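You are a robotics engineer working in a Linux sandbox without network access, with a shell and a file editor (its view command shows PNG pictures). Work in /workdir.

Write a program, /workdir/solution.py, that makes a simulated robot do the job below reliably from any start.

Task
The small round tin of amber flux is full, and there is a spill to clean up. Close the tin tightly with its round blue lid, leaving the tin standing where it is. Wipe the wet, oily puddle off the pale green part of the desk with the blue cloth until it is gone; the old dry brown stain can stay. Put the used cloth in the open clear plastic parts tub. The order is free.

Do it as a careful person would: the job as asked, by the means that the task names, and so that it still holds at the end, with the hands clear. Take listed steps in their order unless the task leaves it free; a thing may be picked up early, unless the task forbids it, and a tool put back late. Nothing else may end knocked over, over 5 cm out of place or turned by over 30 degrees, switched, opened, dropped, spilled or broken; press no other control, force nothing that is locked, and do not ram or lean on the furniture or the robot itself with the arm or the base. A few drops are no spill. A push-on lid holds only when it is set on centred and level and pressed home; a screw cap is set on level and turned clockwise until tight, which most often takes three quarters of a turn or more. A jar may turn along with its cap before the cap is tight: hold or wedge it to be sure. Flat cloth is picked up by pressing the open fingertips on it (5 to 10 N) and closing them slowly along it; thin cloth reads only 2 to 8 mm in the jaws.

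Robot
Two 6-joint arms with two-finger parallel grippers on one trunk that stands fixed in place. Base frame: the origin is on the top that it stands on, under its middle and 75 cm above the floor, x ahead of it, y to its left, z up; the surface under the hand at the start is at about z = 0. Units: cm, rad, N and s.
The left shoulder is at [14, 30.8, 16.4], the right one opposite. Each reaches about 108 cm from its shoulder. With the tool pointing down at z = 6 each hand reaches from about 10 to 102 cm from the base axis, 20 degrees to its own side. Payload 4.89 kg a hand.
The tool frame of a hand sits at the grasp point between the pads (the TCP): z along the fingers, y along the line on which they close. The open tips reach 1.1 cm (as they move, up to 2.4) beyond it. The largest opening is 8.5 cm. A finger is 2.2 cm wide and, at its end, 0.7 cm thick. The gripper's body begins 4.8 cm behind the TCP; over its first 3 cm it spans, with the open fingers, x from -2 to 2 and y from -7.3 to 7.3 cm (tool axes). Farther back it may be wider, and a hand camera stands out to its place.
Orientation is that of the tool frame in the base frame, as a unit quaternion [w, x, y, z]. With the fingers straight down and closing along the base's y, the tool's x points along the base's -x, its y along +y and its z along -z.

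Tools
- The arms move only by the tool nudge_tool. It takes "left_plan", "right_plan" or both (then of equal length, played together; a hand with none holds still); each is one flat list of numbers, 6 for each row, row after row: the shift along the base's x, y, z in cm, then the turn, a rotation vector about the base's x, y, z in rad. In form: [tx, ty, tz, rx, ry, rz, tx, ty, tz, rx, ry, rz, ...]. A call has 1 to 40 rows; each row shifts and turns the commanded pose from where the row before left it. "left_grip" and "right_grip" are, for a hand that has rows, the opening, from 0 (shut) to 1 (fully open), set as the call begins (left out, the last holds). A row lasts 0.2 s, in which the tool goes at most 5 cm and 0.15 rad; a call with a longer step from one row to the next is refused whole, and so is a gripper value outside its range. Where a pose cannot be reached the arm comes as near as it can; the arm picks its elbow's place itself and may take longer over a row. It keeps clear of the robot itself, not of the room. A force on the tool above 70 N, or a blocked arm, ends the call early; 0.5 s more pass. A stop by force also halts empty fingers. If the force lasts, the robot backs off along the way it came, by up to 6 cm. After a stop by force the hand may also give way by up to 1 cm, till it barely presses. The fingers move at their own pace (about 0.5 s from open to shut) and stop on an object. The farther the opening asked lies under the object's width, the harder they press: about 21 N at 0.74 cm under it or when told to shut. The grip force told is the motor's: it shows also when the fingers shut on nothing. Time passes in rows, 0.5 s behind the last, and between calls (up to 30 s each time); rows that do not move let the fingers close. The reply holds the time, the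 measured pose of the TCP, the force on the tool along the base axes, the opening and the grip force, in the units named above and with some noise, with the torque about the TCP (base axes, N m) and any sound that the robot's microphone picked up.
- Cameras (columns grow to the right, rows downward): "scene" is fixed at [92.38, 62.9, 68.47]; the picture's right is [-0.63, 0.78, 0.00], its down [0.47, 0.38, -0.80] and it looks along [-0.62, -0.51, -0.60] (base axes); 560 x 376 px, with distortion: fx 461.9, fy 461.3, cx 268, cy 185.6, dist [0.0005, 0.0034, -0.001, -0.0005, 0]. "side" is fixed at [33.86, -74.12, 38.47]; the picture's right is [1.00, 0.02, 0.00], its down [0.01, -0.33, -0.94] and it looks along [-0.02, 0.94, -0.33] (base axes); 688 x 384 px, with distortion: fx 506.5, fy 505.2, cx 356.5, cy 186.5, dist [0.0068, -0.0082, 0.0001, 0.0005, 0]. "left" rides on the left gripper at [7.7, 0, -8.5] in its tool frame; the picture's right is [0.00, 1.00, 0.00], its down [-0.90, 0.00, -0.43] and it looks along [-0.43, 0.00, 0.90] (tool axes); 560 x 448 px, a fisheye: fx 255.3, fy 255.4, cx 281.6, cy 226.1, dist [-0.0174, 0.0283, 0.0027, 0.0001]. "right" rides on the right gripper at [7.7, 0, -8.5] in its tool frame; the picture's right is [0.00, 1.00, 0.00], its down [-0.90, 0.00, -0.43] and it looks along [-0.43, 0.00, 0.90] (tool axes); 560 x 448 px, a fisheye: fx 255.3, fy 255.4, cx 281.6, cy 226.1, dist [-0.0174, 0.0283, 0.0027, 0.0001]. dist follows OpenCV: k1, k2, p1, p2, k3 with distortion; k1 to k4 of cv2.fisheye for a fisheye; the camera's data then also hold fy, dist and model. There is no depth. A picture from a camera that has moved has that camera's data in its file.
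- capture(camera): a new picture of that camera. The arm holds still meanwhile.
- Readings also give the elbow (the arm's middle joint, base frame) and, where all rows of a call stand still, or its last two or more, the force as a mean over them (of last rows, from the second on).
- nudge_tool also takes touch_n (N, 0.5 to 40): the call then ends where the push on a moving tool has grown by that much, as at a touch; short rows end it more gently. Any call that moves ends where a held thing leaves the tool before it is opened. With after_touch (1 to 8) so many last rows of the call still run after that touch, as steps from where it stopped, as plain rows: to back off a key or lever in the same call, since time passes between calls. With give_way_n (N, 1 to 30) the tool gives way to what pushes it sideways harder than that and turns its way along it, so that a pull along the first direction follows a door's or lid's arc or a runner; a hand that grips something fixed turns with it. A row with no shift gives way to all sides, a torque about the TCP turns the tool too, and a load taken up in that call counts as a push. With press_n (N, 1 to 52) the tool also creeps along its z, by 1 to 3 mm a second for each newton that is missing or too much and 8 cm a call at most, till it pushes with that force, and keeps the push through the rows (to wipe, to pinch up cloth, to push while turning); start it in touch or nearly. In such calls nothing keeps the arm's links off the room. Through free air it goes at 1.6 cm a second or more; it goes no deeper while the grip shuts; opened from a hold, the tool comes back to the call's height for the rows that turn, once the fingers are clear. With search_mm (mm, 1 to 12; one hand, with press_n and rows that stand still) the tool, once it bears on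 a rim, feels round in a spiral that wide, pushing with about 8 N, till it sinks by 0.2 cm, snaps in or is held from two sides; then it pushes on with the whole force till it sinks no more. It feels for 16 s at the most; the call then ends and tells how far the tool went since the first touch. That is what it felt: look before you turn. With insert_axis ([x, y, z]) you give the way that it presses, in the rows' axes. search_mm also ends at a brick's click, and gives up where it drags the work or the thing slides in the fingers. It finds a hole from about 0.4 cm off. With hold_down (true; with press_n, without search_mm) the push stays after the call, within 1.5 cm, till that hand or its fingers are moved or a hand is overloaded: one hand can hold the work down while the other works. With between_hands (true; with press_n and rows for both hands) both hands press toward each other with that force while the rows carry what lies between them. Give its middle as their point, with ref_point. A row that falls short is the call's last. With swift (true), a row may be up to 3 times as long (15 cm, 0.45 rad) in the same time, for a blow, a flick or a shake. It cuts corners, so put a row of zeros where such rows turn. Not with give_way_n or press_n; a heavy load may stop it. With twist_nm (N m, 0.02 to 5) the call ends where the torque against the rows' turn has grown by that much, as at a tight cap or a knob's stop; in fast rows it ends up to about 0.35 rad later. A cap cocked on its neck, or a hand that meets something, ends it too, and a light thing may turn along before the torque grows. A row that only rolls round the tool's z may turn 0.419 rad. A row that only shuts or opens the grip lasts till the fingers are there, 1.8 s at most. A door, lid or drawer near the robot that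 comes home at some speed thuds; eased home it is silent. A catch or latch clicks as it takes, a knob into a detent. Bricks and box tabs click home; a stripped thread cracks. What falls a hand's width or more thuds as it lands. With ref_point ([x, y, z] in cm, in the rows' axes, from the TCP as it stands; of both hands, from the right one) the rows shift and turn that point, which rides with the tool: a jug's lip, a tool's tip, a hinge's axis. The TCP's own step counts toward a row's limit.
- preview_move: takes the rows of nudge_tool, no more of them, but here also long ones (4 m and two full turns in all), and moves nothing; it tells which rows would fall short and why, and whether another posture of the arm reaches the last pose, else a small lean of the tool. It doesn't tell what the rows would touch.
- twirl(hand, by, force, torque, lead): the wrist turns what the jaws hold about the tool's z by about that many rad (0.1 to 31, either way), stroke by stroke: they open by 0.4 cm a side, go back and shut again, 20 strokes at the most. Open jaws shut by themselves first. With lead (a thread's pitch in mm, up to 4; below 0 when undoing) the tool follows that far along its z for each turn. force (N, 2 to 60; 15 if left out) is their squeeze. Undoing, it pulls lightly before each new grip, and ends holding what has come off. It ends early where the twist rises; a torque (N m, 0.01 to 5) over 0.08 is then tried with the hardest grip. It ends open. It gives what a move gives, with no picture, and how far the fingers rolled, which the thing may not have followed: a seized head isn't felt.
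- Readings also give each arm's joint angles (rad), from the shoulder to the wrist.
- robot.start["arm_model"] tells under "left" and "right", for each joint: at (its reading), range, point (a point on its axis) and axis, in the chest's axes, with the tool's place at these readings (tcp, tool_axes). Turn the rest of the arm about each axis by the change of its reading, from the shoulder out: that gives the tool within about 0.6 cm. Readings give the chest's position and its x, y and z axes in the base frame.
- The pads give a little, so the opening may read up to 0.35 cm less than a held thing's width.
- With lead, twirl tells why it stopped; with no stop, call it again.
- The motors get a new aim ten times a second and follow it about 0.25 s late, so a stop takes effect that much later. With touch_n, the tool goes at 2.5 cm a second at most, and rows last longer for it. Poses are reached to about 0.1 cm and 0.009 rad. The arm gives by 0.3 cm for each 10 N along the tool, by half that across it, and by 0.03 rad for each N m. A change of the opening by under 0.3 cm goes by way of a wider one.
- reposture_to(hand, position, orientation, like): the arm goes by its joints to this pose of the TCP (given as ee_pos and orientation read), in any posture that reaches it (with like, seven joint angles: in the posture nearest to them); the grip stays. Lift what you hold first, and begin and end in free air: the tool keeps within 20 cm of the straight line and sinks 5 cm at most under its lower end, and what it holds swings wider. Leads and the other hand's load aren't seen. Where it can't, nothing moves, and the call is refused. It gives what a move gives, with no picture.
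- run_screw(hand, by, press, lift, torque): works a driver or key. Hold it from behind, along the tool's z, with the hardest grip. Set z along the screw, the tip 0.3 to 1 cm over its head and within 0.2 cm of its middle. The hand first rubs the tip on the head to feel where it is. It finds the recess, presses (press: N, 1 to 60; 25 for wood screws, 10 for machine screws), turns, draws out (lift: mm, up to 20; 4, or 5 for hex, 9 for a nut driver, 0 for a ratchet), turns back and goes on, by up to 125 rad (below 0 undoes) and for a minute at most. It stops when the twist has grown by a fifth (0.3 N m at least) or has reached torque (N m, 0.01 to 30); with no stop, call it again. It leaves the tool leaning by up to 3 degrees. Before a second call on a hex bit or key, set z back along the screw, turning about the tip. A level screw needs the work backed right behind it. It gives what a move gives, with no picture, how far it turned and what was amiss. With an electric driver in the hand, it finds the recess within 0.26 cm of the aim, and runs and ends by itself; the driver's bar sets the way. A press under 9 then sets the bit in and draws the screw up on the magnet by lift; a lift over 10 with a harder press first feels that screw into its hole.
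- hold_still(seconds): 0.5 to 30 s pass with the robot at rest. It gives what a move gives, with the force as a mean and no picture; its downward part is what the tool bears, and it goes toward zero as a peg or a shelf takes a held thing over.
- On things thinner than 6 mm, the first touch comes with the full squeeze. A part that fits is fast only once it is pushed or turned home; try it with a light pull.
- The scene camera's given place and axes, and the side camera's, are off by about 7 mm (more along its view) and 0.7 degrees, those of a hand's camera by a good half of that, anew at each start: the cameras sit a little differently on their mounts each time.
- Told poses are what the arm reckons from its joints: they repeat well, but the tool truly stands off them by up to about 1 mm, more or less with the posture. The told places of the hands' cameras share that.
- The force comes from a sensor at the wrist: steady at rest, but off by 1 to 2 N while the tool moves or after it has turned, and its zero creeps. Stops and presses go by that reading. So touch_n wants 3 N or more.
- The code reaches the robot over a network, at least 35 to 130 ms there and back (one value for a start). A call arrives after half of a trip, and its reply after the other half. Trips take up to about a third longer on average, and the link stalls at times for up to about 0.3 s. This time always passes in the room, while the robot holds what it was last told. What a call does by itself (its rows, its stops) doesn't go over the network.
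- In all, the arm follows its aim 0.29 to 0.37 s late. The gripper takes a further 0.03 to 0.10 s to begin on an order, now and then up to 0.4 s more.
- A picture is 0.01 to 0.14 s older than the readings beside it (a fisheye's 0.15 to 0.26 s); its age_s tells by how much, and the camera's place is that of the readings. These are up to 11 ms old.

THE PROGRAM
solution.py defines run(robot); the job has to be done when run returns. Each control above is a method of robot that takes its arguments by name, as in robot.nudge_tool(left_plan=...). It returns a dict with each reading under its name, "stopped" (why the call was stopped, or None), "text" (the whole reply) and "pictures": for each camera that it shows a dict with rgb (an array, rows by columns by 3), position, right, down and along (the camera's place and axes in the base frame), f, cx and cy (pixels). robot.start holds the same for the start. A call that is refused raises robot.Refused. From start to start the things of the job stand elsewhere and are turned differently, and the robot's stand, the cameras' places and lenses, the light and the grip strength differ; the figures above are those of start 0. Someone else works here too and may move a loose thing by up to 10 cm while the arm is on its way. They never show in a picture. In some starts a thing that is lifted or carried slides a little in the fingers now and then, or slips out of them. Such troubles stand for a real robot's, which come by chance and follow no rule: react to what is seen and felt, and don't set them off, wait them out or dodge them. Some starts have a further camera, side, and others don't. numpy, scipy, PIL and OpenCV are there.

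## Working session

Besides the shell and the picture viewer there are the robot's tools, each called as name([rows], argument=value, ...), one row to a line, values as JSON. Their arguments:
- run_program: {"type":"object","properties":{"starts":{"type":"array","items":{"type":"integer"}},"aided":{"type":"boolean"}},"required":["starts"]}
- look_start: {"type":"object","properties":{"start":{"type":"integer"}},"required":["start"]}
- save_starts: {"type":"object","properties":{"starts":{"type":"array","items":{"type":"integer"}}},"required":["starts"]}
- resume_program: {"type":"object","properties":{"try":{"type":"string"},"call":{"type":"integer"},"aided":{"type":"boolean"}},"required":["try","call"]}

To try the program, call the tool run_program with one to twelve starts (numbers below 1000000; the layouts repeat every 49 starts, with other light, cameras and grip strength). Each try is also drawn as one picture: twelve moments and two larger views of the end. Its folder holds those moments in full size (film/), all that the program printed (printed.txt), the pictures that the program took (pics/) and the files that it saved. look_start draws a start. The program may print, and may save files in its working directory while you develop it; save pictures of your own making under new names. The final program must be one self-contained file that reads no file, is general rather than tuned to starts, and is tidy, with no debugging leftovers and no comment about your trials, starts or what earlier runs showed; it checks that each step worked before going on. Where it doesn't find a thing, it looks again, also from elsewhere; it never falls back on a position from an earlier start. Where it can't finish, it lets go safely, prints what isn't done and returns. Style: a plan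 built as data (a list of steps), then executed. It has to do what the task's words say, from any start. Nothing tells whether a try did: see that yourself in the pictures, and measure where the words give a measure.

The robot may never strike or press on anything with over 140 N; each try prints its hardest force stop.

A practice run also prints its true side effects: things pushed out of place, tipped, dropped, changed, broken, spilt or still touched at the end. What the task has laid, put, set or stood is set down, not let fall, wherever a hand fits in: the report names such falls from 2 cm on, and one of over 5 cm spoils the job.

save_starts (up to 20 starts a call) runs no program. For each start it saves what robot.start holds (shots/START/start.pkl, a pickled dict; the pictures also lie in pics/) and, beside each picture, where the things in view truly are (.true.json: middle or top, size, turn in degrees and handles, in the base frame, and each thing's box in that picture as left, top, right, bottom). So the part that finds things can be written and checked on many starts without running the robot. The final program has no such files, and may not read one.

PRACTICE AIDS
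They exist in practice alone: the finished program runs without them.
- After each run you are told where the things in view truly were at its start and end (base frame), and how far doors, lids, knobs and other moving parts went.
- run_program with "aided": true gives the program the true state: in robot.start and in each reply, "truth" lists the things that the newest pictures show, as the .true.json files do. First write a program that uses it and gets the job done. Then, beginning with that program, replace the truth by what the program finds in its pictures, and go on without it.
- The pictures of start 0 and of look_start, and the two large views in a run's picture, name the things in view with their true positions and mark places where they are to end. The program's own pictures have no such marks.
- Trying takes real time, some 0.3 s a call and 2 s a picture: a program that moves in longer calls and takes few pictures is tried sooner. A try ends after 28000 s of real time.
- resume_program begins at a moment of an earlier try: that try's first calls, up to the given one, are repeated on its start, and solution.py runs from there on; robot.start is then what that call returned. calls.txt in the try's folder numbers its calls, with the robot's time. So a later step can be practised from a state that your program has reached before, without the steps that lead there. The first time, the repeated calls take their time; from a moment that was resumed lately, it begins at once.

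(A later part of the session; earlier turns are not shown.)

run_program(starts=[3,5,7,22,26,29], aided=true)

```text
start 3: the program ran to its end; ended at 71 s after 61 calls; force stops 0; side effects: none; picture: runs/005_start3/film.png
truly, at the start (base frame, cm): flux tin middle [56.1, 12.7, 0.9], turned -80.0 degrees; microfibre cloth middle [45.7, 40.2, 0.3], its own corners [[56.8, 30.2, 0.3], [56.0, 50.6, 0.3], [35.4, 49.8, 0.3], [36.2, 29.4, 0.4]], 100% lying open; clear parts tub top [41.8, -18.9, 1.6], turned 125.0 degrees; black plastic cap middle [56.7, -8.7, 0.9], turned 45.0 degrees; spare slide switch middle [47.8, -15.2, 2.0], turned 33.0 degrees; precision screwdriver middle [50.8, -14.4, 0.9], turned 61.0 degrees; white power bank middle [52.9, 1.5, 1.3], turned 34.0 degrees; clear parts tub middle [41.9, -18.8, 4.1], turned 125.0 degrees; black pen middle [45.7, -1.0, 0.8], turned 55.0 degrees; patterned trimmer body middle [41.6, -19.1, 2.7], turned -169.0 degrees; trimmer cover middle [54.4, -22.6, 1.0], turned 57.0 degrees; pink pull tab middle [40.3, -14.8, 1.8], turned -144.0 degrees; pink plastic hook middle [41.4, -8.8, 0.7], turned -120.0 degrees; trimmer power button middle [52.9, -25.1, 1.0], slid to -0.0 (shut 0.0, open 0.1); black trimmer stand middle [40.5, -24.4, 3.1], turned 125.0 degrees; wire nippers handle middle [41.4, -24.1, 0.8], turned to 0.0 degrees (shut -10.0, open 0.0)
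truly, at the end (base frame, cm): flux tin middle [55.7, 13.6, 0.9], turned -84.0 degrees; microfibre cloth middle [45.7, 40.2, 0.3], its own corners [[56.8, 30.2, 0.3], [56.0, 50.6, 0.3], [35.4, 49.8, 0.3], [36.2, 29.4, 0.4]], 100% lying open; clear parts tub top [41.8, -18.9, 1.6], turned 125.0 degrees; flux tin lid middle [55.7, 13.6, 1.6], turned 90.0 degrees; power bank button middle [56.1, 3.7, 2.3], slid to -0.0 (shut 0.0, open 0.1); white power bank middle [52.9, 1.5, 1.3], turned 34.0 degrees; black pen middle [45.7, -1.0, 0.8], turned 55.0 degrees; black plastic cap middle [56.7, -8.7, 0.9], turned 45.0 degrees; pink plastic hook middle [41.4, -8.8, 0.7], turned -120.0 degrees; precision screwdriver middle [50.8, -14.4, 0.9], turned 61.0 degrees; cell charger spring contact middle [28.7, 26.2, 3.0], slid to -0.06 (shut -0.1, open 0.2); spare slide switch middle [47.8, -15.2, 2.0], turned 33.0 degrees; cell charger middle [27.0, 24.0, 1.9], turned -90.0 degrees; pink pull tab middle [40.3, -14.8, 1.8], turned -144.0 degrees; soldering iron button middle [30.4, -6.8, 4.4], slid to -0.0 (shut 0.0, open 0.1); cordless soldering iron middle [30.4, -5.0, 3.4], turned 90.0 degrees
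truly, parts that move: trimmer power button slides from 0 (shut) to 1 (open) mm: -0 at the start, -0 to -0 on the way, -0 at the end; wire nippers handle turns from -10 (shut) to 0 (open) degrees: 0 at the start, 0 to 0 on the way, 0 at the end; soldering iron button slides from 0 (shut) to 1 (open) mm: -0 at the start, -0 to -0 on the way, -0 at the end; cell charger spring contact slides from -1 (shut) to 2 (open) mm: -0.6 at the start, -0.6 to -0.6 on the way, -0.6 at the end; charger button slides from 0 (shut) to 1 (open) mm: -0 at the start, -0 to -0 on the way, -0 at the end; power bank button slides from 0 (shut) to 1 (open) mm: -0 at the start, -0 to -0 on the way, -0 at the end; slide switch knob slides from 0 (shut) to 3 (open) mm: -0 at the start, -0 to -0 on the way, -0 at the end
 trunk or arm so far: 75 N', 'stops so far: 1']
TRUTH ('press', 0, 0.35) {'flux tin': ([55.4, 13.6, 0.8], 0), 'flux tin lid': ([55.5, 13.6, 1.8], 5), 'microfibre cloth': ([45.7, 40.2, 0.3], None)}
nudge right 2 None {} -> 61.7 [55.44, 13.55, 3.53] F [0.3, 0.5, -0.4] T [-0.07, 0.04, 0.0] w 5.12 27.9 None []
     ["right joints allow a turn about the tool's z of: [2.269, -3.665]", 'the left upper arm leant on something, up to 41 N', 'hardest press of base, trunk or arm so far: 75 N', 'stops so far: 1']
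TRUTH up {'flux tin': ([55.4, 13.5, 1.0], 1), 'flux tin lid': ([55.4, 13.5, 1.9], 2), 'microfibre cloth': ([45.7, 40.2, 0.3], None)}
nudge right 1 None {} -> 62.8 [55.69, 13.55, 4.17] F [0.0, 1.2, -0.9] T [-0.16, 0.0, 0.0] w 5.12 28.6 None []
     ["right joints allow a turn about the tool's z of: [2.269, -3.665]", 'the left upper arm leant on something, up to 42 N', 'hardest press of base, trunk or arm so far: 75 N', 'stops so far: 1']
nudge right 6 None {'touch_n': 3} -> 64.8 [55.69, 13.58, 3.39] F [-0.1, -0.2, 2.1] T [0.03, 0.0, 0.0] w 5.12 27.9 None []
     ["right joints allow a turn about the tool's z of: [2.269, -3.665]", 'the left upper arm leant on something, up to 42 N', 'hardest press of base, trunk or arm so far: 75 N', 'stops so far: 1']
nudge right 8 None {'press_n': 15} -> 67.2 [55.74, 13.6, 3.19] F [-2.6, -2.8, 14.7] T [0.0, 0.04, 0.01] w 5.12 28.2 None []
     ["right joints allow a turn about the tool's z of: [2.269, -3.665]", 'the left upper arm leant on something, up to 41 N', 'heard: snap', 'hardest press of base, trunk or arm so far: 75 N', 'stops so far: 1']
TRUTH ('press', 0.25, 0) {'flux tin': ([55.7, 13.6, 0.8], 0), 'flux tin lid': ([55.7, 13.6, 1.5], 0), 'microfibre cloth': ([45.7, 40.2, 0.3], None)}
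nudge right 3 0.75 {} -> 69.2 [55.75, 13.6, 3.2] F [0.2, 0.1, 0.4] T [-0.02, 0.02, 0.0] w 6.4 0.0 None []
     ["right joints allow a turn about the tool's z of: [2.269, -3.665]", 'the left upper arm leant on something, up to 42 N', 'hardest press of base, trunk or arm so far: 75 N', 'stops so far: 1']
nudge right 5 None {} -> 70.9 [55.72, 13.53, 7.54] F [-0.1, -0.3, -0.1] T [0.06, -0.01, 0.0] w 6.4 0.1 None []
     ["right joints allow a turn about the tool's z of: [2.269, -3.665]", 'the left upper arm leant on something, up to 43 N', 'hardest press of base, trunk or arm so far: 75 N', 'stops so far: 1']
TRUTH end {'flux tin': ([55.7, 13.6, 0.9], 0), 'flux tin lid': ([55.7, 13.6, 1.6], 0), 'microfibre cloth': ([45.7, 40.2, 0.3], None)}

start 5: the program ran to its end; ended at 84 s after 81 calls; force stops 0; side effects: none; picture: runs/005_start5/film.png
truly, at the start (base frame, cm): flux tin middle [35.9, 15.1, 0.9], turned 57.0 degrees; microfibre cloth middle [50.7, 45.2, 0.3], its own corners [[61.8, 35.2, 0.3], [61.0, 55.6, 0.3], [40.4, 54.8, 0.3], [41.2, 34.4, 0.4]], 100% lying open; clear parts tub top [46.8, -13.9, 1.6], turned 125.0 degrees; spare slide switch middle [52.8, -10.2, 2.0], turned 33.0 degrees; precision screwdriver middle [55.8, -9.4, 0.9], turned 61.0 degrees; black plastic cap middle [61.7, -3.7, 0.9], turned 45.0 degrees; clear parts tub middle [46.9, -13.8, 4.1], turned 125.0 degrees; trimmer cover middle [59.4, -17.6, 1.0], turned 57.0 degrees; patterned trimmer body middle [46.6, -14.1, 2.7], turned -169.0 degrees; trimmer power button middle [57.9, -20.1, 1.0], slid to -0.0 (shut 0.0, open 0.1); pink pull tab middle [45.3, -9.8, 1.8], turned -144.0 degrees; white power bank middle [57.9, 6.5, 1.3], turned 34.0 degrees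; pink plastic hook middle [46.4, -3.8, 0.7], turned -120.0 degrees; black pen middle [50.7, 4.0, 0.8], turned 55.0 degrees; black trimmer stand middle [45.5, -19.4, 3.1], turned 125.0 degrees; wire nippers handle middle [46.4, -19.1, 0.8], turned to 0.0 degrees (shut -10.0, open 0.0)
truly, at the end (base frame, cm): flux tin middle [35.9, 15.1, 0.9], turned 57.0 degrees; microfibre cloth middle [50.7, 45.2, 0.3], its own corners [[61.8, 35.2, 0.3], [61.0, 55.6, 0.3], [40.4, 54.8, 0.3], [41.2, 34.4, 0.4]], 100% lying open; clear parts tub top [46.8, -13.9, 1.6], turned 125.0 degrees; battery cell middle [25.5, 16.2, 0.9], turned -180.0 degrees; battery cell middle [25.5, 12.0, 0.9], turned 180.0 degrees; spare cell tray middle [25.5, 16.0, 0.5], turned 90.0 degrees; battery cell middle [25.5, 20.4, 0.9], turned -180.0 degrees; brass wool pot middle [28.4, 3.2, 1.6], turned 90.0 degrees; flux brush middle [21.8, -5.3, 0.4], turned -92.0 degrees; charger button middle [30.8, 32.0, 2.5], slid to -0.0 (shut 0.0, open 0.1); cell charger middle [32.0, 29.0, 1.9], turned -90.0 degrees; cell charger spring contact middle [33.7, 31.2, 3.0], slid to -0.06 (shut -0.1, open 0.2); soldering iron button middle [35.4, -1.8, 4.4], slid to -0.0 (shut 0.0, open 0.1); cordless soldering iron middle [35.4, 0.0, 3.4], turned 90.0 degrees; soldering iron stand middle [35.4, -2.8, 2.0], turned 90.0 degrees; cell charger cord middle [28.4, 43.5, 0.7]
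truly, parts that move: trimmer power button slides from 0 (shut) to 1 (open) mm: -0 at the start, -0 to -0 on the way, -0 at the end; wire nippers handle turns from -10 (shut) to 0 (open) degrees: 0 at the start, 0 to 0 on the way, 0 at the end; soldering iron button slides from 0 (shut) to 1 (open) mm: -0 at the start, -0 to -0 on the way, -0 at the end; contact cleaner nozzle slides from 0 (shut) to 3 (open) mm: -0 at the start, -0 to -0 on the way, -0 at the end; cell charger spring contact slides from -1 (shut) to 2 (open) mm: -0.6 at the start, -0.6 to -0.6 on the way, -0.6 at the end; charger button slides from 0 (shut) to 1 (open) mm: -0 at the start, -0 to -0 on the way, -0 at the end
[]
     ["right hand out of reach, approached as far as the arm can: row 1 (row 1: the arm would meet the robot's body; short by 0.0 cm and 0.0 rad)", "right joints allow a turn about the tool's z of: [1.571, 0.0]"]
TRUTH ('press', 0.15, 0) {'flux tin': ([35.9, 15.1, 0.9], 0), 'flux tin lid': ([50.0, 15.1, 0.3], 0), 'microfibre cloth': ([50.7, 45.2, 0.3], None)}
nudge right 2 None {} -> 76.1 [2.89, 15.59, 5.78] F [-0.8, 0.5, -0.7] T [-0.07, -0.12, -0.01] w 4.24 0.1 None []
     ["right joints allow a turn about the tool's z of: [1.571, -4.363]"]
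TRUTH up {'flux tin': ([35.9, 15.1, 0.9], 0), 'flux tin lid': ([50.0, 15.1, 0.3], 0), 'microfibre cloth': ([50.7, 45.2, 0.3], None)}
nudge right 4 None {} -> 77.1 [2.74, 15.6, 5.77] F [-0.3, 0.6, -0.3] T [-0.09, -0.03, 0.01] w 4.24 0.0 None []
     ["right hand out of reach, approached as far as the arm can: row 1 (row 1: the arm would meet the robot's body; short by 3.4 cm and 0.0 rad)", "right joints allow a turn about the tool's z of: [1.571, -4.363]"]
nudge right 6 None {'touch_n': 3} -> 79.0 [2.75, 15.59, 5.5] F [0.7, 0.3, 0.4] T [-0.03, 0.09, 0.0] w 4.24 0.1 None []
     ["right joints allow a turn about the tool's z of: [1.571, 0.0]"]
nudge right 8 None {'press_n': 15} -> 79.9 [2.75, 15.59, 5.5] F [0.5, 0.1, 0.2] T [-0.01, 0.07, 0.01] w 4.24 0.1 None []
     ["right hand out of reach, approached as far as the arm can: row 1 (row 1: the arm would meet the robot's body; short by 0.0 cm and 0.0 rad)", "right joints allow a turn about the tool's z of: [1.571, 0.0]"]
TRUTH ('press', 0, 0) {'flux tin': ([35.9, 15.1, 0.9], 0), 'flux tin lid': ([50.0, 15.1, 0.3], 0), 'microfibre cloth': ([50.7, 45.2, 0.3], None)}
nudge right 2 None {} -> 81.1 [2.74, 15.6, 6.29] F [1.5, 0.9, 0.0] T [-0.13, 0.21, -0.01] w 4.24 0.0 None []
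     ["right joints allow a turn about the tool's z of: [1.571, -4.363]"]
TRUTH up {'flux tin': ([35.9, 15.1, 0.9], 0), 'flux tin lid': ([50.0, 15.1, 0.3], 0), 'microfibre cloth': ([50.7, 45.2, 0.3], None)}
nudge right 3 0.75 {} -> 82.7 [2.74, 15.6, 6.29] F [1.1, 0.4, -0.4] T [-0.06, 0.16, -0.01] w 6.36 0.1 None []
     ["right joints allow a turn about the tool's z of: [1.571, -4.363]"]
nudge right 5 None {} -> 84.4 [2.74, 15.57, 11.29] F [0.9, 0.8, -0.5] T [-0.11, 0.13, 0.0] w 6.36 0.1 None []
     ["right joints allow a turn about the tool's z of: [1.571, -4.363]"]
TRUTH end {'flux tin': ([35.9, 15.1, 0.9], 0), 'flux tin lid': ([50.0, 15.1, 0.3], 0), 'microfibre cloth': ([50.7, 45.2, 0.3], None)}

start 7: the program ran to its end; ended at 85 s after 73 calls; force stops 0; side effects: none; picture: runs/005_start7/film.png
truly, at the start (base frame, cm): flux tin middle [54.2, 19.2, 0.9], turned -88.0 degrees; microfibre cloth middle [45.7, 40.2, 0.3], its own corners [[56.8, 30.2, 0.3], [56.0, 50.6, 0.3], [35.4, 49.8, 0.3], [36.2, 29.4, 0.4]], 100% lying open; clear parts tub top [41.8, -18.9, 1.6], turned 125.0 degrees; white power bank middle [52.9, 1.5, 1.3], turned 34.0 degrees; black pen middle [45.7, -1.0, 0.8], turned 55.0 degrees; soldering iron button middle [30.4, -6.8, 4.4], slid to -0.0 (shut 0.0, open 0.1); pink plastic hook middle [41.4, -8.8, 0.7], turned -120.0 degrees; flux tin lid middle [45.0, 10.0, 0.3], turned 90.0 degrees; black plastic cap middle [56.7, -8.7, 0.9], turned 45.0 degrees; spare slide switch middle [47.8, -15.2, 2.0], turned 33.0 degrees; cordless soldering iron middle [30.4, -5.0, 3.4], turned 90.0 degrees; precision screwdriver middle [50.8, -14.4, 0.9], turned 61.0 degrees; pink pull tab middle [40.3, -14.8, 1.8],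 turned -144.0 degrees; clear parts tub middle [41.9, -18.8, 4.1], turned 125.0 degrees; patterned trimmer body middle [41.6, -19.1, 2.7], turned -169.0 degrees; soldering iron stand middle [30.4, -7.8, 2.0], turned 90.0 degrees
truly, at the end (base frame, cm): flux tin middle [54.2, 19.7, 0.9], turned -89.0 degrees; microfibre cloth middle [45.7, 40.2, 0.3], its own corners [[56.8, 30.2, 0.3], [56.0, 50.6, 0.3], [35.4, 49.8, 0.3], [36.2, 29.4, 0.4]], 100% lying open; clear parts tub top [41.8, -18.9, 1.6], turned 125.0 degrees; flux tin lid middle [54.2, 19.7, 1.6], turned 90.0 degrees; power bank button middle [56.1, 3.7, 2.3], slid to -0.0 (shut 0.0, open 0.1); white power bank middle [52.9, 1.5, 1.3], turned 34.0 degrees; black pen middle [45.7, -1.0, 0.8], turned 55.0 degrees; cell charger middle [27.0, 24.0, 1.9], turned -90.0 degrees; black plastic cap middle [56.7, -8.7, 0.9], turned 45.0 degrees; charger button middle [25.8, 27.0, 2.5], slid to -0.0 (shut 0.0, open 0.1); pink plastic hook middle [41.4, -8.8, 0.7], turned -120.0 degrees; precision screwdriver middle [50.8, -14.4, 0.9], turned 61.0 degrees; battery cell middle [20.5, 15.4, 0.9], turned 180.0 degrees; battery cell middle [20.5, 11.2, 0.9], turned 180.0 degrees; spare cell tray middle [20.5, 11.0, 0.5], turned 90.0 degrees; soldering iron button middle [30.4, -6.8, 4.4], slid to -0.0 (shut 0.0, open 0.1)
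truly, parts that move: soldering iron button slides from 0 (shut) to 1 (open) mm: -0 at the start, -0 to -0 on the way, -0 at the end; cell charger spring contact slides from -1 (shut) to 2 (open) mm: -0.6 at the start, -0.6 to -0.6 on the way, -0.6 at the end; charger button slides from 0 (shut) to 1 (open) mm: -0 at the start, -0 to -0 on the way, -0 at the end; power bank button slides from 0 (shut) to 1 (open) mm: -0 at the start, -0 to -0 on the way, -0 at the end
k or arm so far: 74 N', 'stops so far: 1']
TRUTH ('press', 0, 0.25) {'flux tin': ([53.9, 19.7, 0.8], 0), 'flux tin lid': ([54.1, 19.7, 1.8], 9), 'microfibre cloth': ([45.7, 40.2, 0.3], None)}
nudge right 2 None {} -> 75.5 [54.03, 19.63, 3.22] F [-0.5, 0.2, 1.9] T [-0.12, -0.06, -0.01] w 5.13 28.9 None []
     ["right joints allow a turn about the tool's z of: [2.269, -3.665]", 'the left upper arm leant on something, up to 25 N', 'hardest press of base, trunk or arm so far: 74 N', 'stops so far: 1']
TRUTH up {'flux tin': ([54.0, 19.6, 0.9], 2), 'flux tin lid': ([54.0, 19.6, 1.9], 8), 'microfibre cloth': ([45.7, 40.2, 0.3], None)}
nudge right 1 None {} -> 76.5 [54.14, 19.66, 4.2] F [-0.5, 0.0, -0.8] T [0.0, -0.07, 0.0] w 5.13 28.0 None []
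     ["right joints allow a turn about the tool's z of: [2.269, -3.665]", 'the left upper arm leant on something, up to 27 N', 'hardest press of base, trunk or arm so far: 74 N', 'stops so far: 1']
nudge right 6 None {'touch_n': 3} -> 78.5 [54.15, 19.66, 3.28] F [0.3, 0.3, 1.2] T [-0.04, 0.03, 0.0] w 5.13 28.2 None []
     ["right joints allow a turn about the tool's z of: [2.269, -3.665]", 'the left upper arm leant on something, up to 27 N', 'hardest press of base, trunk or arm so far: 74 N', 'stops so far: 1']
nudge right 8 None {'press_n': 15} -> 80.8 [54.2, 19.71, 2.89] F [-2.5, -0.3, 12.6] T [0.03, 0.02, 0.0] w 5.13 28.4 None []
     ["right joints allow a turn about the tool's z of: [2.269, -3.665]", 'the left upper arm leant on something, up to 26 N', 'heard: snap', 'hardest press of base, trunk or arm so far: 74 N', 'stops so far: 1']
TRUTH ('press', 0.15, 0) {'flux tin': ([54.2, 19.7, 0.8], 0), 'flux tin lid': ([54.2, 19.7, 1.6], 1), 'microfibre cloth': ([45.7, 40.2, 0.3], None)}
nudge right 3 0.75 {} -> 82.9 [54.21, 19.7, 2.84] F [0.6, 0.1, 0.2] T [-0.01, 0.07, 0.0] w 6.41 0.1 None []
     ["right joints allow a turn about the tool's z of: [2.269, -3.665]", 'the left upper arm leant on something, up to 25 N', 'hardest press of base, trunk or arm so far: 74 N', 'stops so far: 1']
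nudge right 5 None {} -> 84.6 [54.12, 19.61, 7.21] F [0.2, -0.2, 0.0] T [0.04, 0.04, -0.02] w 6.41 0.1 None []
     ["right joints allow a turn about the tool's z of: [2.269, -3.665]", 'the left upper arm leant on something, up to 27 N', 'hardest press of base, trunk or arm so far: 74 N', 'stops so far: 1']
TRUTH end {'flux tin': ([54.2, 19.7, 0.9], 0), 'flux tin lid': ([54.2, 19.7, 1.6], 0), 'microfibre cloth': ([45.7, 40.2, 0.3], None)}

start 22: the program ran to its end; ended at 90 s after 81 calls; force stops 0; side effects: none; picture: runs/005_start22/film.png
truly, at the start (base frame, cm): flux tin middle [18.6, 27.0, 0.9], turned 165.0 degrees; microfibre cloth middle [50.7, 45.2, 0.3], its own corners [[61.8, 35.2, 0.3], [61.0, 55.6, 0.3], [40.4, 54.8, 0.3], [41.2, 34.4, 0.4]], 100% lying open; clear parts tub top [46.8, -13.9, 1.6], turned 125.0 degrees; white power bank middle [57.9, 6.5, 1.3], turned 34.0 degrees; black plastic cap middle [61.7, -3.7, 0.9], turned 45.0 degrees; spare slide switch middle [52.8, -10.2, 2.0], turned 33.0 degrees; black pen middle [50.7, 4.0, 0.8], turned 55.0 degrees; precision screwdriver middle [55.8, -9.4, 0.9], turned 61.0 degrees; pink plastic hook middle [46.4, -3.8, 0.7], turned -120.0 degrees; clear parts tub middle [46.9, -13.8, 4.1], turned 125.0 degrees; pink pull tab middle [45.3, -9.8, 1.8], turned -144.0 degrees; patterned trimmer body middle [46.6, -14.1, 2.7], turned -169.0 degrees; soldering iron button middle [35.4, -1.8, 4.4], slid to -0.0 (shut 0.0, open 0.1); cordless soldering iron middle [35.4, 0.0, 3.4], turned 90.0 degrees; flux tin lid middle [50.0, 15.0, 0.3], turned 90.0 degrees; trimmer cover middle [59.4, -17.6, 1.0], turned 57.0 degrees
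truly, at the end (base frame, cm): flux tin middle [18.5, 26.9, 0.9], turned 167.0 degrees; microfibre cloth middle [50.7, 45.2, 0.3], its own corners [[61.8, 35.2, 0.3], [61.0, 55.6, 0.3], [40.4, 54.8, 0.3], [41.2, 34.4, 0.4]], 100% lying open; clear parts tub top [46.8, -13.9, 1.6], turned 125.0 degrees; flux tin lid middle [18.5, 26.9, 1.7], turned 91.0 degrees; battery cell middle [25.5, 20.4, 0.9], turned 180.0 degrees; charger button middle [30.8, 32.0, 2.5], slid to -0.0 (shut 0.0, open 0.1); battery cell middle [25.5, 16.2, 0.9], turned 180.0 degrees; spare cell tray middle [25.5, 16.0, 0.5], turned 90.0 degrees; cell charger middle [32.0, 29.0, 1.9], turned -90.0 degrees; battery cell middle [25.5, 12.0, 0.9], turned 180.0 degrees; cell charger cord middle [28.4, 43.5, 0.7]; cell charger plug middle [27.5, 52.7, 5.6], turned 0.0 degrees; brass wool pot middle [28.4, 3.2, 1.6], turned 90.0 degrees; flux brush middle [21.8, -5.3, 0.4], turned -92.0 degrees; soldering iron button middle [35.4, -1.8, 4.4], slid to -0.0 (shut 0.0, open 0.1); cordless soldering iron middle [35.4, 0.0, 3.4], turned 90.0 degrees
truly, parts that move: soldering iron button slides from 0 (shut) to 1 (open) mm: -0 at the start, -0 to -0 on the way, -0 at the end; wire nippers handle turns from -10 (shut) to 0 (open) degrees: 0 at the start, 0 to 0 on the way, 0 at the end; contact cleaner nozzle slides from 0 (shut) to 3 (open) mm: -0 at the start, -0 to -0 on the way, -0 at the end; cell charger spring contact slides from -1 (shut) to 2 (open) mm: -0.6 at the start, -0.6 to -0.6 on the way, -0.6 at the end; charger button slides from 0 (shut) to 1 (open) mm: -0 at the start, -0 to -0 on the way, -0 at the end
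.3 [18.64, 27.22, 3.37] F [-2.0, -1.1, 14.8] T [-0.01, 0.04, -0.02] w 5.12 37.4 None []
     ["right joints allow a turn about the tool's z of: [1.222, -4.189]"]
TRUTH ('press', 0.15, 0) {'flux tin': ([18.4, 27.1, 0.8], 0), 'flux tin lid': ([18.6, 27.2, 1.9], 9), 'microfibre cloth': ([50.7, 45.2, 0.3], None)}
nudge right 2 None {} -> 80.5 [18.65, 27.13, 3.48] F [0.3, -0.6, 0.9] T [0.0, 0.04, 0.0] w 5.12 38.1 None []
     ["right joints allow a turn about the tool's z of: [1.222, -4.189]"]
TRUTH up {'flux tin': ([18.5, 27.0, 0.9], 0), 'flux tin lid': ([18.7, 27.1, 2.0], 9), 'microfibre cloth': ([50.7, 45.2, 0.3], None)}
nudge right 1 None {} -> 81.5 [18.48, 27.05, 4.19] F [0.7, -0.2, -0.2] T [0.02, 0.09, -0.02] w 5.12 38.2 None []
     ["right joints allow a turn about the tool's z of: [1.222, -4.189]"]
nudge right 6 None {'touch_n': 3} -> 83.0 [18.48, 27.07, 3.94] F [0.1, 0.3, 1.2] T [-0.02, 0.0, 0.03] w 5.12 38.6 stopped in row 4 (right hand): the force on the tool changed by as much as was asked; the commanded pose now lies on the row's line, as far along as the tool got []
     ["right joints allow a turn about the tool's z of: [1.222, -4.189]", "stopped in row 4 (right hand): the force on the tool changed by as much as was asked; the commanded pose now lies on the row's line, as far along as the tool got"]
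nudge right 8 None {'press_n': 15} -> 85.3 [18.39, 27.07, 3.16] F [-0.7, -3.2, 14.2] T [0.04, -0.01, 0.04] w 5.12 38.1 None []
     ["right joints allow a turn about the tool's z of: [1.222, -4.189]"]
TRUTH ('press', 0, 0) {'flux tin': ([18.4, 27.0, 0.8], 0), 'flux tin lid': ([18.4, 27.1, 1.7], 4), 'microfibre cloth': ([50.7, 45.2, 0.3], None)}
nudge right 2 None {} -> 86.6 [18.45, 26.96, 3.35] F [0.1, 0.1, 0.8] T [-0.02, 0.01, 0.01] w 5.12 38.2 None []
     ["right joints allow a turn about the tool's z of: [1.222, -4.189]"]
TRUTH up {'flux tin': ([18.4, 26.9, 1.0], 2), 'flux tin lid': ([18.4, 27.0, 1.8], 4), 'microfibre cloth': ([50.7, 45.2, 0.3], None)}
nudge right 3 0.75 {} -> 88.2 [18.46, 26.98, 3.38] F [-0.2, -0.2, 0.4] T [0.02, -0.04, 0.01] w 6.4 0.0 None []
     ["right joints allow a turn about the tool's z of: [1.222, -4.189]"]
nudge right 5 None {} -> 90.0 [18.45, 27.0, 8.42] F [-0.4, 0.2, 0.4] T [-0.05, -0.06, 0.01] w 6.4 0.1 None []
     ["right joints allow a turn about the tool's z of: [1.047, -4.014]"]
TRUTH end {'flux tin': ([18.5, 26.9, 0.9], 0), 'flux tin lid': ([18.5, 26.9, 1.7], 2), 'microfibre cloth': ([50.7, 45.2, 0.3], None)}

start 26: the program ran to its end; ended at 96 s after 81 calls; force stops 0; side effects: none; picture: runs/005_start26/film.png
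truly, at the start (base frame, cm): flux tin middle [19.9, 4.6, 0.9], turned 104.0 degrees; microfibre cloth middle [50.7, 45.2, 0.3], its own corners [[61.8, 35.2, 0.3], [61.0, 55.6, 0.3], [40.4, 54.8, 0.3], [41.2, 34.4, 0.4]], 100% lying open; clear parts tub top [46.8, -13.9, 1.6], turned 125.0 degrees; spare slide switch middle [52.8, -10.2, 2.0], turned 33.0 degrees; precision screwdriver middle [55.8, -9.4, 0.9], turned 61.0 degrees; black plastic cap middle [61.7, -3.7, 0.9], turned 45.0 degrees; clear parts tub middle [46.9, -13.8, 4.1], turned 125.0 degrees; pink pull tab middle [45.3, -9.8, 1.8], turned -144.0 degrees; black pen middle [50.7, 4.0, 0.8], turned 55.0 degrees; white power bank middle [57.9, 6.5, 1.3], turned 34.0 degrees; pink plastic hook middle [46.4, -3.8, 0.7], turned -120.0 degrees; patterned trimmer body middle [46.6, -14.1, 2.7], turned -169.0 degrees; cell charger plug middle [27.5, 52.7, 5.6], turned 0.0 degrees; trimmer cover middle [59.4, -17.6, 1.0], turned 57.0 degrees; trimmer power button middle [57.9, -20.1, 1.0], slid to -0.0 (shut 0.0, open 0.1); soldering iron button middle [35.4, -1.8, 4.4], slid to -0.0 (shut 0.0, open 0.1)
truly, at the end (base frame, cm): flux tin middle [19.9, 5.4, 0.9], turned 100.0 degrees; microfibre cloth middle [50.7, 45.2, 0.3], its own corners [[61.8, 35.2, 0.3], [61.0, 55.6, 0.3], [40.4, 54.8, 0.3], [41.2, 34.4, 0.4]], 100% lying open; clear parts tub top [46.8, -13.9, 1.6], turned 125.0 degrees; flux tin lid middle [19.9, 5.4, 1.9], turned 97.0 degrees; brass wool pot middle [28.4, 3.2, 1.6], turned 90.0 degrees; battery cell middle [25.5, 12.0, 0.9], turned 180.0 degrees; flux brush middle [21.8, -5.3, 0.4], turned -92.0 degrees; battery cell middle [25.5, 16.2, 0.9], turned 180.0 degrees; spare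 cell tray middle [25.5, 16.0, 0.5], turned 90.0 degrees; battery cell middle [25.5, 20.4, 0.9], turned 180.0 degrees; soldering iron button middle [35.4, -1.8, 4.4], slid to -0.0 (shut 0.0, open 0.1); cordless soldering iron middle [35.4, 0.0, 3.4], turned 90.0 degrees; soldering iron stand middle [35.4, -2.8, 2.0], turned 90.0 degrees; computer mouse middle [28.5, -15.0, 2.2], turned 174.0 degrees; cell charger middle [32.0, 29.0, 1.9], turned -90.0 degrees; stubby screwdriver middle [21.8, -21.0, 1.7], turned 95.0 degrees
truly, parts that move: trimmer power button slides from 0 (shut) to 1 (open) mm: -0 at the start, -0 to -0 on the way, -0 at the end; soldering iron button slides from 0 (shut) to 1 (open) mm: -0 at the start, -0 to -0 on the way, -0 at the end; wire nippers handle turns from -10 (shut) to 0 (open) degrees: 0 at the start, 0 to 0 on the way, 0 at the end; contact cleaner nozzle slides from 0 (shut) to 3 (open) mm: -0 at the start, -0 to -0 on the way, -0 at the end; cell charger spring contact slides from -1 (shut) to 2 (open) mm: -0.6 at the start, -0.6 to -0.6 on the way, -0.6 at the end; charger button slides from 0 (shut) to 1 (open) mm: -0 at the start, -0 to -0 on the way, -0 at the end
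 T [0.0, 0.0, 0.0] w 5.05 15.7 None []
     ["right joints allow a turn about the tool's z of: [1.92, -4.014]"]
nudge right 6 None {'touch_n': 3} -> 81.8 [19.96, 5.37, 3.39] F [0.5, 0.0, 0.2] T [0.0, 0.07, 0.04] w 5.05 15.8 None []
     ["right joints allow a turn about the tool's z of: [1.92, -4.014]"]
nudge right 8 None {'press_n': 15} -> 84.2 [19.99, 5.37, 2.08] F [-0.8, -4.8, 12.8] T [0.26, 0.1, 0.07] w 5.05 15.2 None []
     ["right joints allow a turn about the tool's z of: [1.92, -4.014]"]
TRUTH ('press', 0.15, 0) {'flux tin': ([19.9, 5.4, 0.9], 0), 'flux tin lid': ([20.0, 5.3, 2.1], 2), 'microfibre cloth': ([50.7, 45.2, 0.3], None)}
nudge right 2 None {} -> 85.6 [19.95, 5.35, 2.42] F [0.3, 0.4, -0.3] T [-0.05, 0.03, 0.01] w 5.05 15.9 None []
     ["right joints allow a turn about the tool's z of: [1.92, -4.014]"]
TRUTH up {'flux tin': ([19.9, 5.4, 0.9], 0), 'flux tin lid': ([20.0, 5.3, 2.4], 2), 'microfibre cloth': ([50.7, 45.2, 0.3], None)}
nudge right 1 None {} -> 86.8 [19.84, 5.42, 4.26] F [0.4, 0.0, -0.3] T [0.01, 0.06, -0.01] w 5.05 15.4 None []
     ["right joints allow a turn about the tool's z of: [1.92, -4.014]"]
nudge right 6 None {'touch_n': 3} -> 88.8 [19.85, 5.46, 3.32] F [-0.5, -0.2, 0.8] T [0.01, -0.09, 0.04] w 5.05 15.7 None []
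     ["right joints allow a turn about the tool's z of: [1.92, -4.014]"]
nudge right 8 None {'press_n': 15} -> 91.2 [19.85, 5.46, 2.08] F [-3.2, -5.5, 15.4] T [0.28, -0.2, 0.04] w 5.05 16.1 None []
     ["right joints allow a turn about the tool's z of: [1.92, -4.014]"]
TRUTH ('press', 0, 0) {'flux tin': ([19.9, 5.4, 0.9], 0), 'flux tin lid': ([19.9, 5.4, 2.1], 2), 'microfibre cloth': ([50.7, 45.2, 0.3], None)}
nudge right 2 None {} -> 92.5 [19.87, 5.47, 2.38] F [-0.7, -0.2, 0.1] T [0.02, -0.1, 0.02] w 5.05 15.9 None []
     ["right joints allow a turn about the tool's z of: [1.92, -4.014]"]
TRUTH up {'flux tin': ([19.9, 5.4, 0.9], 0), 'flux tin lid': ([19.9, 5.4, 2.4], 2), 'microfibre cloth': ([50.7, 45.2, 0.3], None)}
nudge right 3 0.75 {} -> 94.3 [19.87, 5.47, 2.38] F [-0.4, -0.6, 0.6] T [0.08, -0.06, 0.01] w 6.35 0.0 None []
     ["right joints allow a turn about the tool's z of: [1.92, -4.014]"]
nudge right 5 None {} -> 96.1 [19.87, 5.46, 7.42] F [0.3, 0.4, 0.0] T [-0.07, 0.04, 0.02] w 6.35 0.0 None []
     ["right joints allow a turn about the tool's z of: [1.92, -4.014]"]
TRUTH end {'flux tin': ([19.9, 5.4, 0.9], 0), 'flux tin lid': ([19.9, 5.4, 1.9], 6), 'microfibre cloth': ([50.7, 45.2, 0.3], None)}

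start 29: the program ran to its end; ended at 95 s after 81 calls; force stops 0; side effects: none; picture: runs/005_start29/film.png
truly, at the start (base frame, cm): flux tin middle [14.8, 27.0, 0.9], turned -113.0 degrees; microfibre cloth middle [45.7, 45.2, 0.3], its own corners [[56.8, 35.2, 0.3], [56.0, 55.6, 0.3], [35.4, 54.8, 0.3], [36.2, 34.4, 0.4]], 100% lying open; clear parts tub top [41.8, -13.9, 1.6], turned 125.0 degrees; cell charger plug middle [22.5, 52.7, 5.6], turned 0.0 degrees; black pen middle [45.7, 4.0, 0.8], turned 55.0 degrees; white power bank middle [52.9, 6.5, 1.3], turned 34.0 degrees; pink plastic hook middle [41.4, -3.8, 0.7], turned -120.0 degrees; spare slide switch middle [47.8, -10.2, 2.0], turned 33.0 degrees; soldering iron button middle [30.4, -1.8, 4.4], slid to -0.0 (shut 0.0, open 0.1); black plastic cap middle [56.7, -3.7, 0.9], turned 45.0 degrees; precision screwdriver middle [50.8, -9.4, 0.9], turned 61.0 degrees; pink pull tab middle [40.3, -9.8, 1.8], turned -144.0 degrees; flux tin lid middle [45.0, 15.0, 0.3], turned 90.0 degrees; clear parts tub middle [41.9, -13.8, 4.1], turned 125.0 degrees; cordless soldering iron middle [30.4, 0.0, 3.4], turned 90.0 degrees; patterned trimmer body middle [41.6, -14.1, 2.7], turned -169.0 degrees
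truly, at the end (base frame, cm): flux tin middle [12.6, 27.2, 0.9], turned -115.0 degrees; microfibre cloth middle [45.7, 45.2, 0.3], its own corners [[56.8, 35.2, 0.3], [56.0, 55.6, 0.3], [35.4, 54.8, 0.3], [36.2, 34.4, 0.4]], 100% lying open; clear parts tub top [41.8, -13.9, 1.6], turned 125.0 degrees; flux tin lid middle [13.4, 27.4, 1.9], turned 90.0 degrees; battery cell middle [20.5, 20.4, 0.9], turned 180.0 degrees; charger button middle [25.8, 32.0, 2.5], slid to -0.0 (shut 0.0, open 0.1); battery cell middle [20.5, 16.2, 0.9], turned 180.0 degrees; cell charger middle [27.0, 29.0, 1.9], turned -90.0 degrees; spare cell tray middle [20.5, 16.0, 0.5], turned 90.0 degrees; cell charger spring contact middle [28.7, 31.2, 3.0], slid to -0.06 (shut -0.1, open 0.2); battery cell middle [20.5, 12.0, 0.9], turned 180.0 degrees; cell charger cord middle [23.4, 43.5, 0.7]; cell charger plug middle [22.5, 52.7, 5.6], turned 0.0 degrees; brass wool pot middle [23.4, 3.2, 1.6], turned 90.0 degrees; flux brush middle [16.8, -5.3, 0.4], turned -92.0 degrees; soldering iron button middle [30.4, -1.8, 4.4], slid to -0.0 (shut 0.0, open 0.1)
truly, parts that move: soldering iron button slides from 0 (shut) to 1 (open) mm: -0 at the start, -0 to -0 on the way, -0 at the end; wire nippers handle turns from -10 (shut) to 0 (open) degrees: 0 at the start, 0 to 0 on the way, 0 at the end; trimmer power button slides from 0 (shut) to 1 (open) mm: -0 at the start, -0 to -0 on the way, -0 at the end; cell charger spring contact slides from -1 (shut) to 2 (open) mm: -0.6 at the start, -0.6 to -0.6 on the way, -0.6 at the end; charger button slides from 0 (shut) to 1 (open) mm: -0 at the start, -0 to -0 on the way, -0 at the end
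n': 15} -> 82.8 [13.84, 27.52, 3.38] F [-0.9, -2.4, 15.1] T [0.06, -0.02, 0.04] w 5.12 34.1 None []
     ["right joints allow a turn about the tool's z of: [0.524, 0.0]"]
TRUTH ('press', 0.15, 0) {'flux tin': ([13.4, 27.4, 0.8], 0), 'flux tin lid': ([13.9, 27.5, 1.9], 11), 'microfibre cloth': ([45.7, 45.2, 0.3], None)}
nudge right 2 None {} -> 84.0 [13.81, 27.39, 3.47] F [-0.4, -0.3, -0.1] T [0.03, -0.04, 0.01] w 5.12 33.7 None []
     ["right joints allow a turn about the tool's z of: [0.524, -4.014]"]
TRUTH up {'flux tin': ([13.4, 27.3, 0.9], 1), 'flux tin lid': ([13.8, 27.4, 2.0], 11), 'microfibre cloth': ([45.7, 45.2, 0.3], None)}
nudge right 1 None {} -> 85.2 [13.4, 27.38, 4.2] F [-0.1, 0.3, -0.8] T [-0.04, 0.0, 0.0] w 5.12 33.0 None []
     ["right joints allow a turn about the tool's z of: [0.524, -4.014]"]
nudge right 6 None {'touch_n': 3} -> 87.4 [13.43, 27.41, 3.51] F [-0.3, -0.4, 1.2] T [0.1, -0.03, 0.01] w 5.12 33.1 stopped in row 6 (right hand): the force on the tool changed by as much as was asked; the commanded pose now lies on the row's line, as far along as the tool got []
     ["right joints allow a turn about the tool's z of: [0.524, -4.189]", "stopped in row 6 (right hand): the force on the tool changed by as much as was asked; the commanded pose now lies on the row's line, as far along as the tool got"]
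nudge right 8 None {'press_n': 15} -> 89.8 [13.45, 27.44, 3.35] F [-0.5, -1.6, 14.5] T [0.08, -0.02, 0.01] w 5.12 33.8 None []
     ["right joints allow a turn about the tool's z of: [0.524, 0.0]"]
TRUTH ('press', 0, 0) {'flux tin': ([12.7, 27.3, 0.8], 0), 'flux tin lid': ([13.5, 27.5, 1.9], 13), 'microfibre cloth': ([45.7, 45.2, 0.3], None)}
nudge right 2 None {} -> 91.0 [13.4, 27.34, 3.47] F [0.1, 0.0, 0.1] T [0.0, 0.01, 0.01] w 5.12 33.5 None []
     ["right joints allow a turn about the tool's z of: [0.524, -4.189]"]
TRUTH up {'flux tin': ([12.6, 27.2, 0.9], 1), 'flux tin lid': ([13.4, 27.4, 2.0], 13), 'microfibre cloth': ([45.7, 45.2, 0.3], None)}
nudge right 3 0.75 {} -> 92.7 [13.4, 27.34, 3.48] F [0.0, 0.0, 0.3] T [0.0, 0.01, 0.0] w 6.4 0.0 None []
     ["right joints allow a turn about the tool's z of: [0.524, 0.0]"]
nudge right 5 None {} -> 94.5 [13.4, 27.32, 8.45] F [-0.2, -0.1, -0.3] T [0.0, -0.05, 0.0] w 6.4 0.0 None []
     ["right joints allow a turn about the tool's z of: [0.524, -3.84]"]
TRUTH end {'flux tin': ([12.6, 27.2, 0.9], 0), 'flux tin lid': ([13.4, 27.4, 1.9], 13), 'microfibre cloth': ([45.7, 45.2, 0.3], None)}
```

```bash
cd /workdir; for s in 3 7; do head -4 runs/005_start$s/printed.txt | cut -c1-420; done; echo; grep -v "joints allow" runs/005_start5/printed.txt | sed -n 12,32p | cut -c1-170 | sed 's/microfibre.*//'; for s in 3 7 22 26 29; do echo == $s; grep -E "TRUTH (\(|grip|over)|heard" runs/005_start$s/printed.txt | sed "s/'microfibre.*//; s/.*heard/heard/; s/flux tin//g" | cut -c1-120; done
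```

```text
TRUTH start {'flux tin': ([56.1, 12.7, 0.9], 0), 'microfibre cloth': ([45.7, 40.2, 0.3], None)}
nudge left 17 None {} -> 4.0 [18.53, 80.04, 34.84] F [0.7, -2.1, 2.3] T [0.31, 0.08, 0.04] w 8.53 0.1 stopped in row 17 (left hand): the arm was blocked (upper arm on something outside); the commanded pose is now the measured one []
     ["left joints allow a turn about the tool's z of: [2.443, -3.665]", 'the left upper arm leant on something, up to 75 N', 'hardest press of base, trunk or arm so far: 74 N', 'stops so far: 1', 'stopped in row 17 (left hand): the arm was blocked (upper arm on something outside); the commanded pose is now the measured one']
nudge right 3 None {} -> 5.4 [46.97, -9.94, 27.93] F [0.3, 0.5, 0.1] T [-0.06, 0.05, 0.0] w 8.53 0.0 None []
TRUTH start {'flux tin': ([54.2, 19.2, 0.9], 0), 'flux tin lid': ([45.0, 10.0, 0.3], 0), 'microfibre cloth': ([45.7, 40.2, 0.3], None)}
nudge left 14 None {} -> 3.4 [18.49, 79.55, 34.79] F [-0.2, 0.7, 0.4] T [-0.15, -0.06, 0.01] w 8.53 0.2 stopped in row 14 (left hand): the arm was blocked (upper arm on something outside); the commanded pose is now the measured one []
     ["left joints allow a turn about the tool's z of: [2.269, -3.665]", 'the left upper arm leant on something, up to 66 N', 'hardest press of base, trunk or arm so far: 65 N', 'stops so far: 1', 'stopped in row 14 (left hand): the arm was blocked (upper arm on something outside); the commanded pose is now the measured one']
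nudge right 3 None {} -> 5.3 [47.05, -10.05, 28.01] F [0.2, 0.7, 0.6] T [-0.13, 0.02, 0.0] w 8.53 0.1 None []

TRUTH tin {'flux tin': ([35.9, 15.1, 0.9], 0), 'flux tin lid': ([50.0, 15.0, 0.3], 0), '
nudge right 2 None {} -> 18.6 [35.91, 15.06, 14.06] F [0.0, -1.0, 0.0] T [0.14, 0.0, 0.0] w 8.52 0.1 None []
nudge right 7 None {} -> 20.7 [49.97, 15.01, 13.95] F [0.1, 0.9, 1.9] T [-0.12, 0.03, -0.01] w 8.52 0.0 None []
TRUTH lid {'flux tin': ([35.9, 15.1, 0.9], 0), 'flux tin lid': ([50.0, 15.0, 0.3], 0), '
nudge right 13 None {} -> 24.1 [49.96, 15.02, 13.92] F [-1.4, 0.2, -2.3] T [-0.07, -0.21, 0.02] w 8.52 0.1 None []
TRUTH lid {'flux tin': ([35.9, 15.1, 0.9], 0), 'flux tin lid': ([50.0, 15.0, 0.3], 0), '
nudge right 7 None {} -> 26.3 [50.04, 15.1, 6.1] F [-0.3, -0.2, -0.1] T [0.03, -0.04, 0.02] w 8.52 0.2 None []
TRUTH lid {'flux tin': ([35.9, 15.1, 0.9], 0), 'flux tin lid': ([50.0, 15.0, 0.3], 0), '
nudge right 1 0.8 {} -> 27.9 [50.0, 14.94, 2.53] F [0.2, 0.4, 0.3] T [-0.06, 0.04, 0.02] w 6.8 0.0 None []
nudge right 13 None {'touch_n': 4} -> 30.0 [50.02, 14.98, 1.69] F [-0.4, -0.2, 1.7] T [-0.06, -0.05, 0.0] w 6.84 1.0 stopped in row 8 (right hand): the force on the tool 
nudge right 2 None {} -> 31.2 [50.0, 14.98, 2.12] F [-1.0, -0.2, -0.9] T [0.02, -0.15, 0.0] w 6.8 0.1 None []
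nudge right 3 0.5 {} -> 32.7 [50.0, 14.98, 2.14] F [-0.9, 0.2, -0.1] T [-0.08, -0.15, 0.0] w 5.12 16.4 None []
TRUTH grip {'flux tin': ([35.9, 15.1, 0.9], 0), 'flux tin lid': ([50.0, 15.0, 0.3], 0), '
nudge right 5 None {} -> 34.8 [49.99, 14.97, 7.07] F [-0.2, -0.3, -0.6] T [0.04, -0.02, -0.03] w 4.2 0.0 stopped in row 5 (right hand): the held thing left the tool; the 
TRUTH lift {'flux tin': ([35.9, 15.1, 0.9], 0), 'flux tin lid': ([50.0, 15.1, 0.3], 0), '
nudge right 4 None {} -> 36.4 [35.85, 15.11, 7.03] F [-0.3, 0.0, -1.4] T [0.02, -0.04, -0.02] w 4.2 0.2 None []
TRUTH over {'flux tin': ([35.9, 15.1, 0.9], 0), 'flux tin lid': ([50.0, 15.1, 0.3], 0), '
nudge right 4 None {} -> 38.0 [22.29, 15.03, 4.12] F [-0.2, 1.0, -0.1] T [-0.14, -0.03, -0.01] w 4.2 0.1 None []
nudge right 6 None {'touch_n': 3} -> 39.9 [22.27, 15.11, 3.6] F [0.1, -0.8, -0.4] T [0.1, 0.02, -0.01] w 4.2 0.2 stopped in row 6 (right hand): the force on the tool chan
nudge right 8 None {'press_n': 15} -> 42.2 [22.26, 15.14, 3.09] F [-2.2, -0.8, 14.9] T [-0.13, -0.07, 0.0] w 4.28 2.4 None []
TRUTH ('press', 0.5, 0) {'flux tin': ([35.9, 15.1, 0.9], 0), 'flux tin lid': ([50.0, 15.1, 0.3], 0), '
== 3
TRUTH grip {'': ([56.1, 12.7, 0.9], 0), ' lid': ([45.0, 10.0, 0.4], 1), 
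TRUTH over {'': ([56.1, 12.7, 0.9], 0), ' lid': ([56.1, 12.7, 5.3], 1), 
TRUTH ('press', 0.5, 0) {'': ([56.1, 12.7, 0.8], 0), ' lid': ([56.8, 12.7, 1.9], 12), 
TRUTH ('press', 0, 0.5) {'': ([55.7, 13.2, 0.8], 0), ' lid': ([56.2, 13.2, 1.9], 11), 
TRUTH ('press', 0.35, 0) {'': ([55.7, 13.2, 0.8], 0), ' lid': ([56.1, 13.2, 1.9], 11), 
TRUTH ('press', 0, 0.35) {'': ([55.4, 13.6, 0.8], 0), ' lid': ([55.5, 13.6, 1.8], 5), 
heard: snap', 'hardest press of base, trunk or arm so far: 75 N', 'stops so far: 1']
TRUTH ('press', 0.25, 0) {'': ([55.7, 13.6, 0.8], 0), ' lid': ([55.7, 13.6, 1.5], 0), 
== 7
TRUTH grip {'': ([54.2, 19.2, 0.9], 0), ' lid': ([45.0, 10.0, 0.4], 1), 
TRUTH over {'': ([54.2, 19.2, 0.9], 0), ' lid': ([54.2, 19.3, 5.3], 1), 
TRUTH ('press', 0.5, 0) {'': ([54.2, 19.2, 0.8], 0), ' lid': ([54.9, 19.2, 1.9], 13), 
TRUTH ('press', 0, 0.5) {'': ([54.1, 19.4, 0.9], 1), ' lid': ([54.1, 19.7, 2.4], 9), 
TRUTH ('press', 0.35, 0) {'': ([54.1, 19.4, 0.8], 0), ' lid': ([54.6, 19.4, 1.9], 11), 
TRUTH ('press', 0, 0.35) {'': ([54.1, 19.4, 0.9], 1), ' lid': ([54.1, 19.8, 2.4], 9), 
TRUTH ('press', 0.25, 0) {'': ([54.1, 19.5, 0.8], 0), ' lid': ([54.4, 19.5, 1.8], 9), 
TRUTH ('press', 0, 0.25) {'': ([53.9, 19.7, 0.8], 0), ' lid': ([54.1, 19.7, 1.8], 9), 
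heard: snap', 'hardest press of base, trunk or arm so far: 74 N', 'stops so far: 1']
TRUTH ('press', 0.15, 0) {'': ([54.2, 19.7, 0.8], 0), ' lid': ([54.2, 19.7, 1.6], 1), 
== 22
TRUTH grip {'': ([18.6, 27.0, 0.9], 0), ' lid': ([50.0, 15.1, 0.4], 1), 
TRUTH over {'': ([18.6, 27.0, 0.9], 0), ' lid': ([18.6, 26.9, 5.3], 1), 
TRUTH ('press', 0.5, 0) {'': ([18.6, 27.0, 0.8], 0), ' lid': ([19.2, 27.1, 1.9], 10), 
TRUTH ('press', 0, 0.5) {'': ([18.5, 27.2, 0.9], 0), ' lid': ([18.5, 27.5, 2.0], 2), 
TRUTH ('press', 0.35, 0) {'': ([18.5, 27.2, 0.8], 0), ' lid': ([18.9, 27.3, 1.9], 7), 
TRUTH ('press', 0, 0.35) {'': ([18.5, 27.2, 0.9], 1), ' lid': ([18.4, 27.5, 2.1], 2), 
TRUTH ('press', 0.25, 0) {'': ([18.5, 27.2, 0.8], 0), ' lid': ([18.9, 27.3, 1.9], 10), 
TRUTH ('press', 0, 0.25) {'': ([18.4, 27.1, 0.9], 1), ' lid': ([18.4, 27.4, 2.1], 3), 
TRUTH ('press', 0.15, 0) {'': ([18.4, 27.1, 0.8], 0), ' lid': ([18.6, 27.2, 1.9], 9), 
TRUTH ('press', 0, 0) {'': ([18.4, 27.0, 0.8], 0), ' lid': ([18.4, 27.1, 1.7], 4), 
== 26
TRUTH grip {'': ([19.9, 4.6, 0.9], 0), ' lid': ([50.0, 15.0, 0.4], 1), 
TRUTH over {'': ([19.9, 4.6, 0.9], 0), ' lid': ([19.9, 4.5, 5.5], 0), 
TRUTH ('press', 0.5, 0) {'': ([19.9, 4.7, 0.8], 0), ' lid': ([20.5, 4.7, 1.9], 12), 
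TRUTH ('press', 0, 0.5) {'': ([19.9, 4.8, 0.9], 1), ' lid': ([20.0, 5.1, 3.3], 11), 
TRUTH ('press', 0.35, 0) {'': ([20.0, 4.9, 0.8], 0), ' lid': ([20.4, 4.9, 1.9], 11), 
TRUTH ('press', 0, 0.35) {'': ([19.9, 5.2, 0.9], 0), ' lid': ([20.0, 5.3, 2.1], 2), 
TRUTH ('press', 0.25, 0) {'': ([19.9, 5.2, 0.9], 0), ' lid': ([20.1, 5.3, 2.1], 2), 
TRUTH ('press', 0, 0.25) {'': ([19.9, 5.4, 0.9], 0), ' lid': ([19.9, 5.5, 2.1], 2), 
TRUTH ('press', 0.15, 0) {'': ([19.9, 5.4, 0.9], 0), ' lid': ([20.0, 5.3, 2.1], 2), 
TRUTH ('press', 0, 0) {'': ([19.9, 5.4, 0.9], 0), ' lid': ([19.9, 5.4, 2.1], 2), 
== 29
TRUTH grip {'': ([14.8, 27.0, 0.9], 0), ' lid': ([45.0, 15.0, 0.4], 1), 
TRUTH over {'': ([14.8, 27.0, 0.9], 0), ' lid': ([14.9, 27.0, 5.3], 1), 
TRUTH ('press', 0.5, 0) {'': ([14.8, 27.0, 0.8], 0), ' lid': ([15.3, 27.1, 1.9], 11), 
TRUTH ('press', 0, 0.5) {'': ([14.7, 27.2, 0.8], 1), ' lid': ([14.8, 27.6, 2.0], 1), 
TRUTH ('press', 0.35, 0) {'': ([14.7, 27.3, 0.8], 0), ' lid': ([15.0, 27.4, 1.9], 10), 
TRUTH ('press', 0, 0.35) {'': ([14.4, 27.5, 0.8], 0), ' lid': ([14.7, 27.6, 1.9], 10), 
TRUTH ('press', 0.25, 0) {'': ([14.2, 27.4, 0.8], 0), ' lid': ([14.6, 27.5, 1.9], 10), 
TRUTH ('press', 0, 0.25) {'': ([13.8, 27.5, 0.8], 0), ' lid': ([14.2, 27.6, 1.9], 11), 
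TRUTH ('press', 0.15, 0) {'': ([13.4, 27.4, 0.8], 0), ' lid': ([13.9, 27.5, 1.9], 11), 
TRUTH ('press', 0, 0) {'': ([12.7, 27.3, 0.8], 0), ' lid': ([13.5, 27.5, 1.9], 13), 
```

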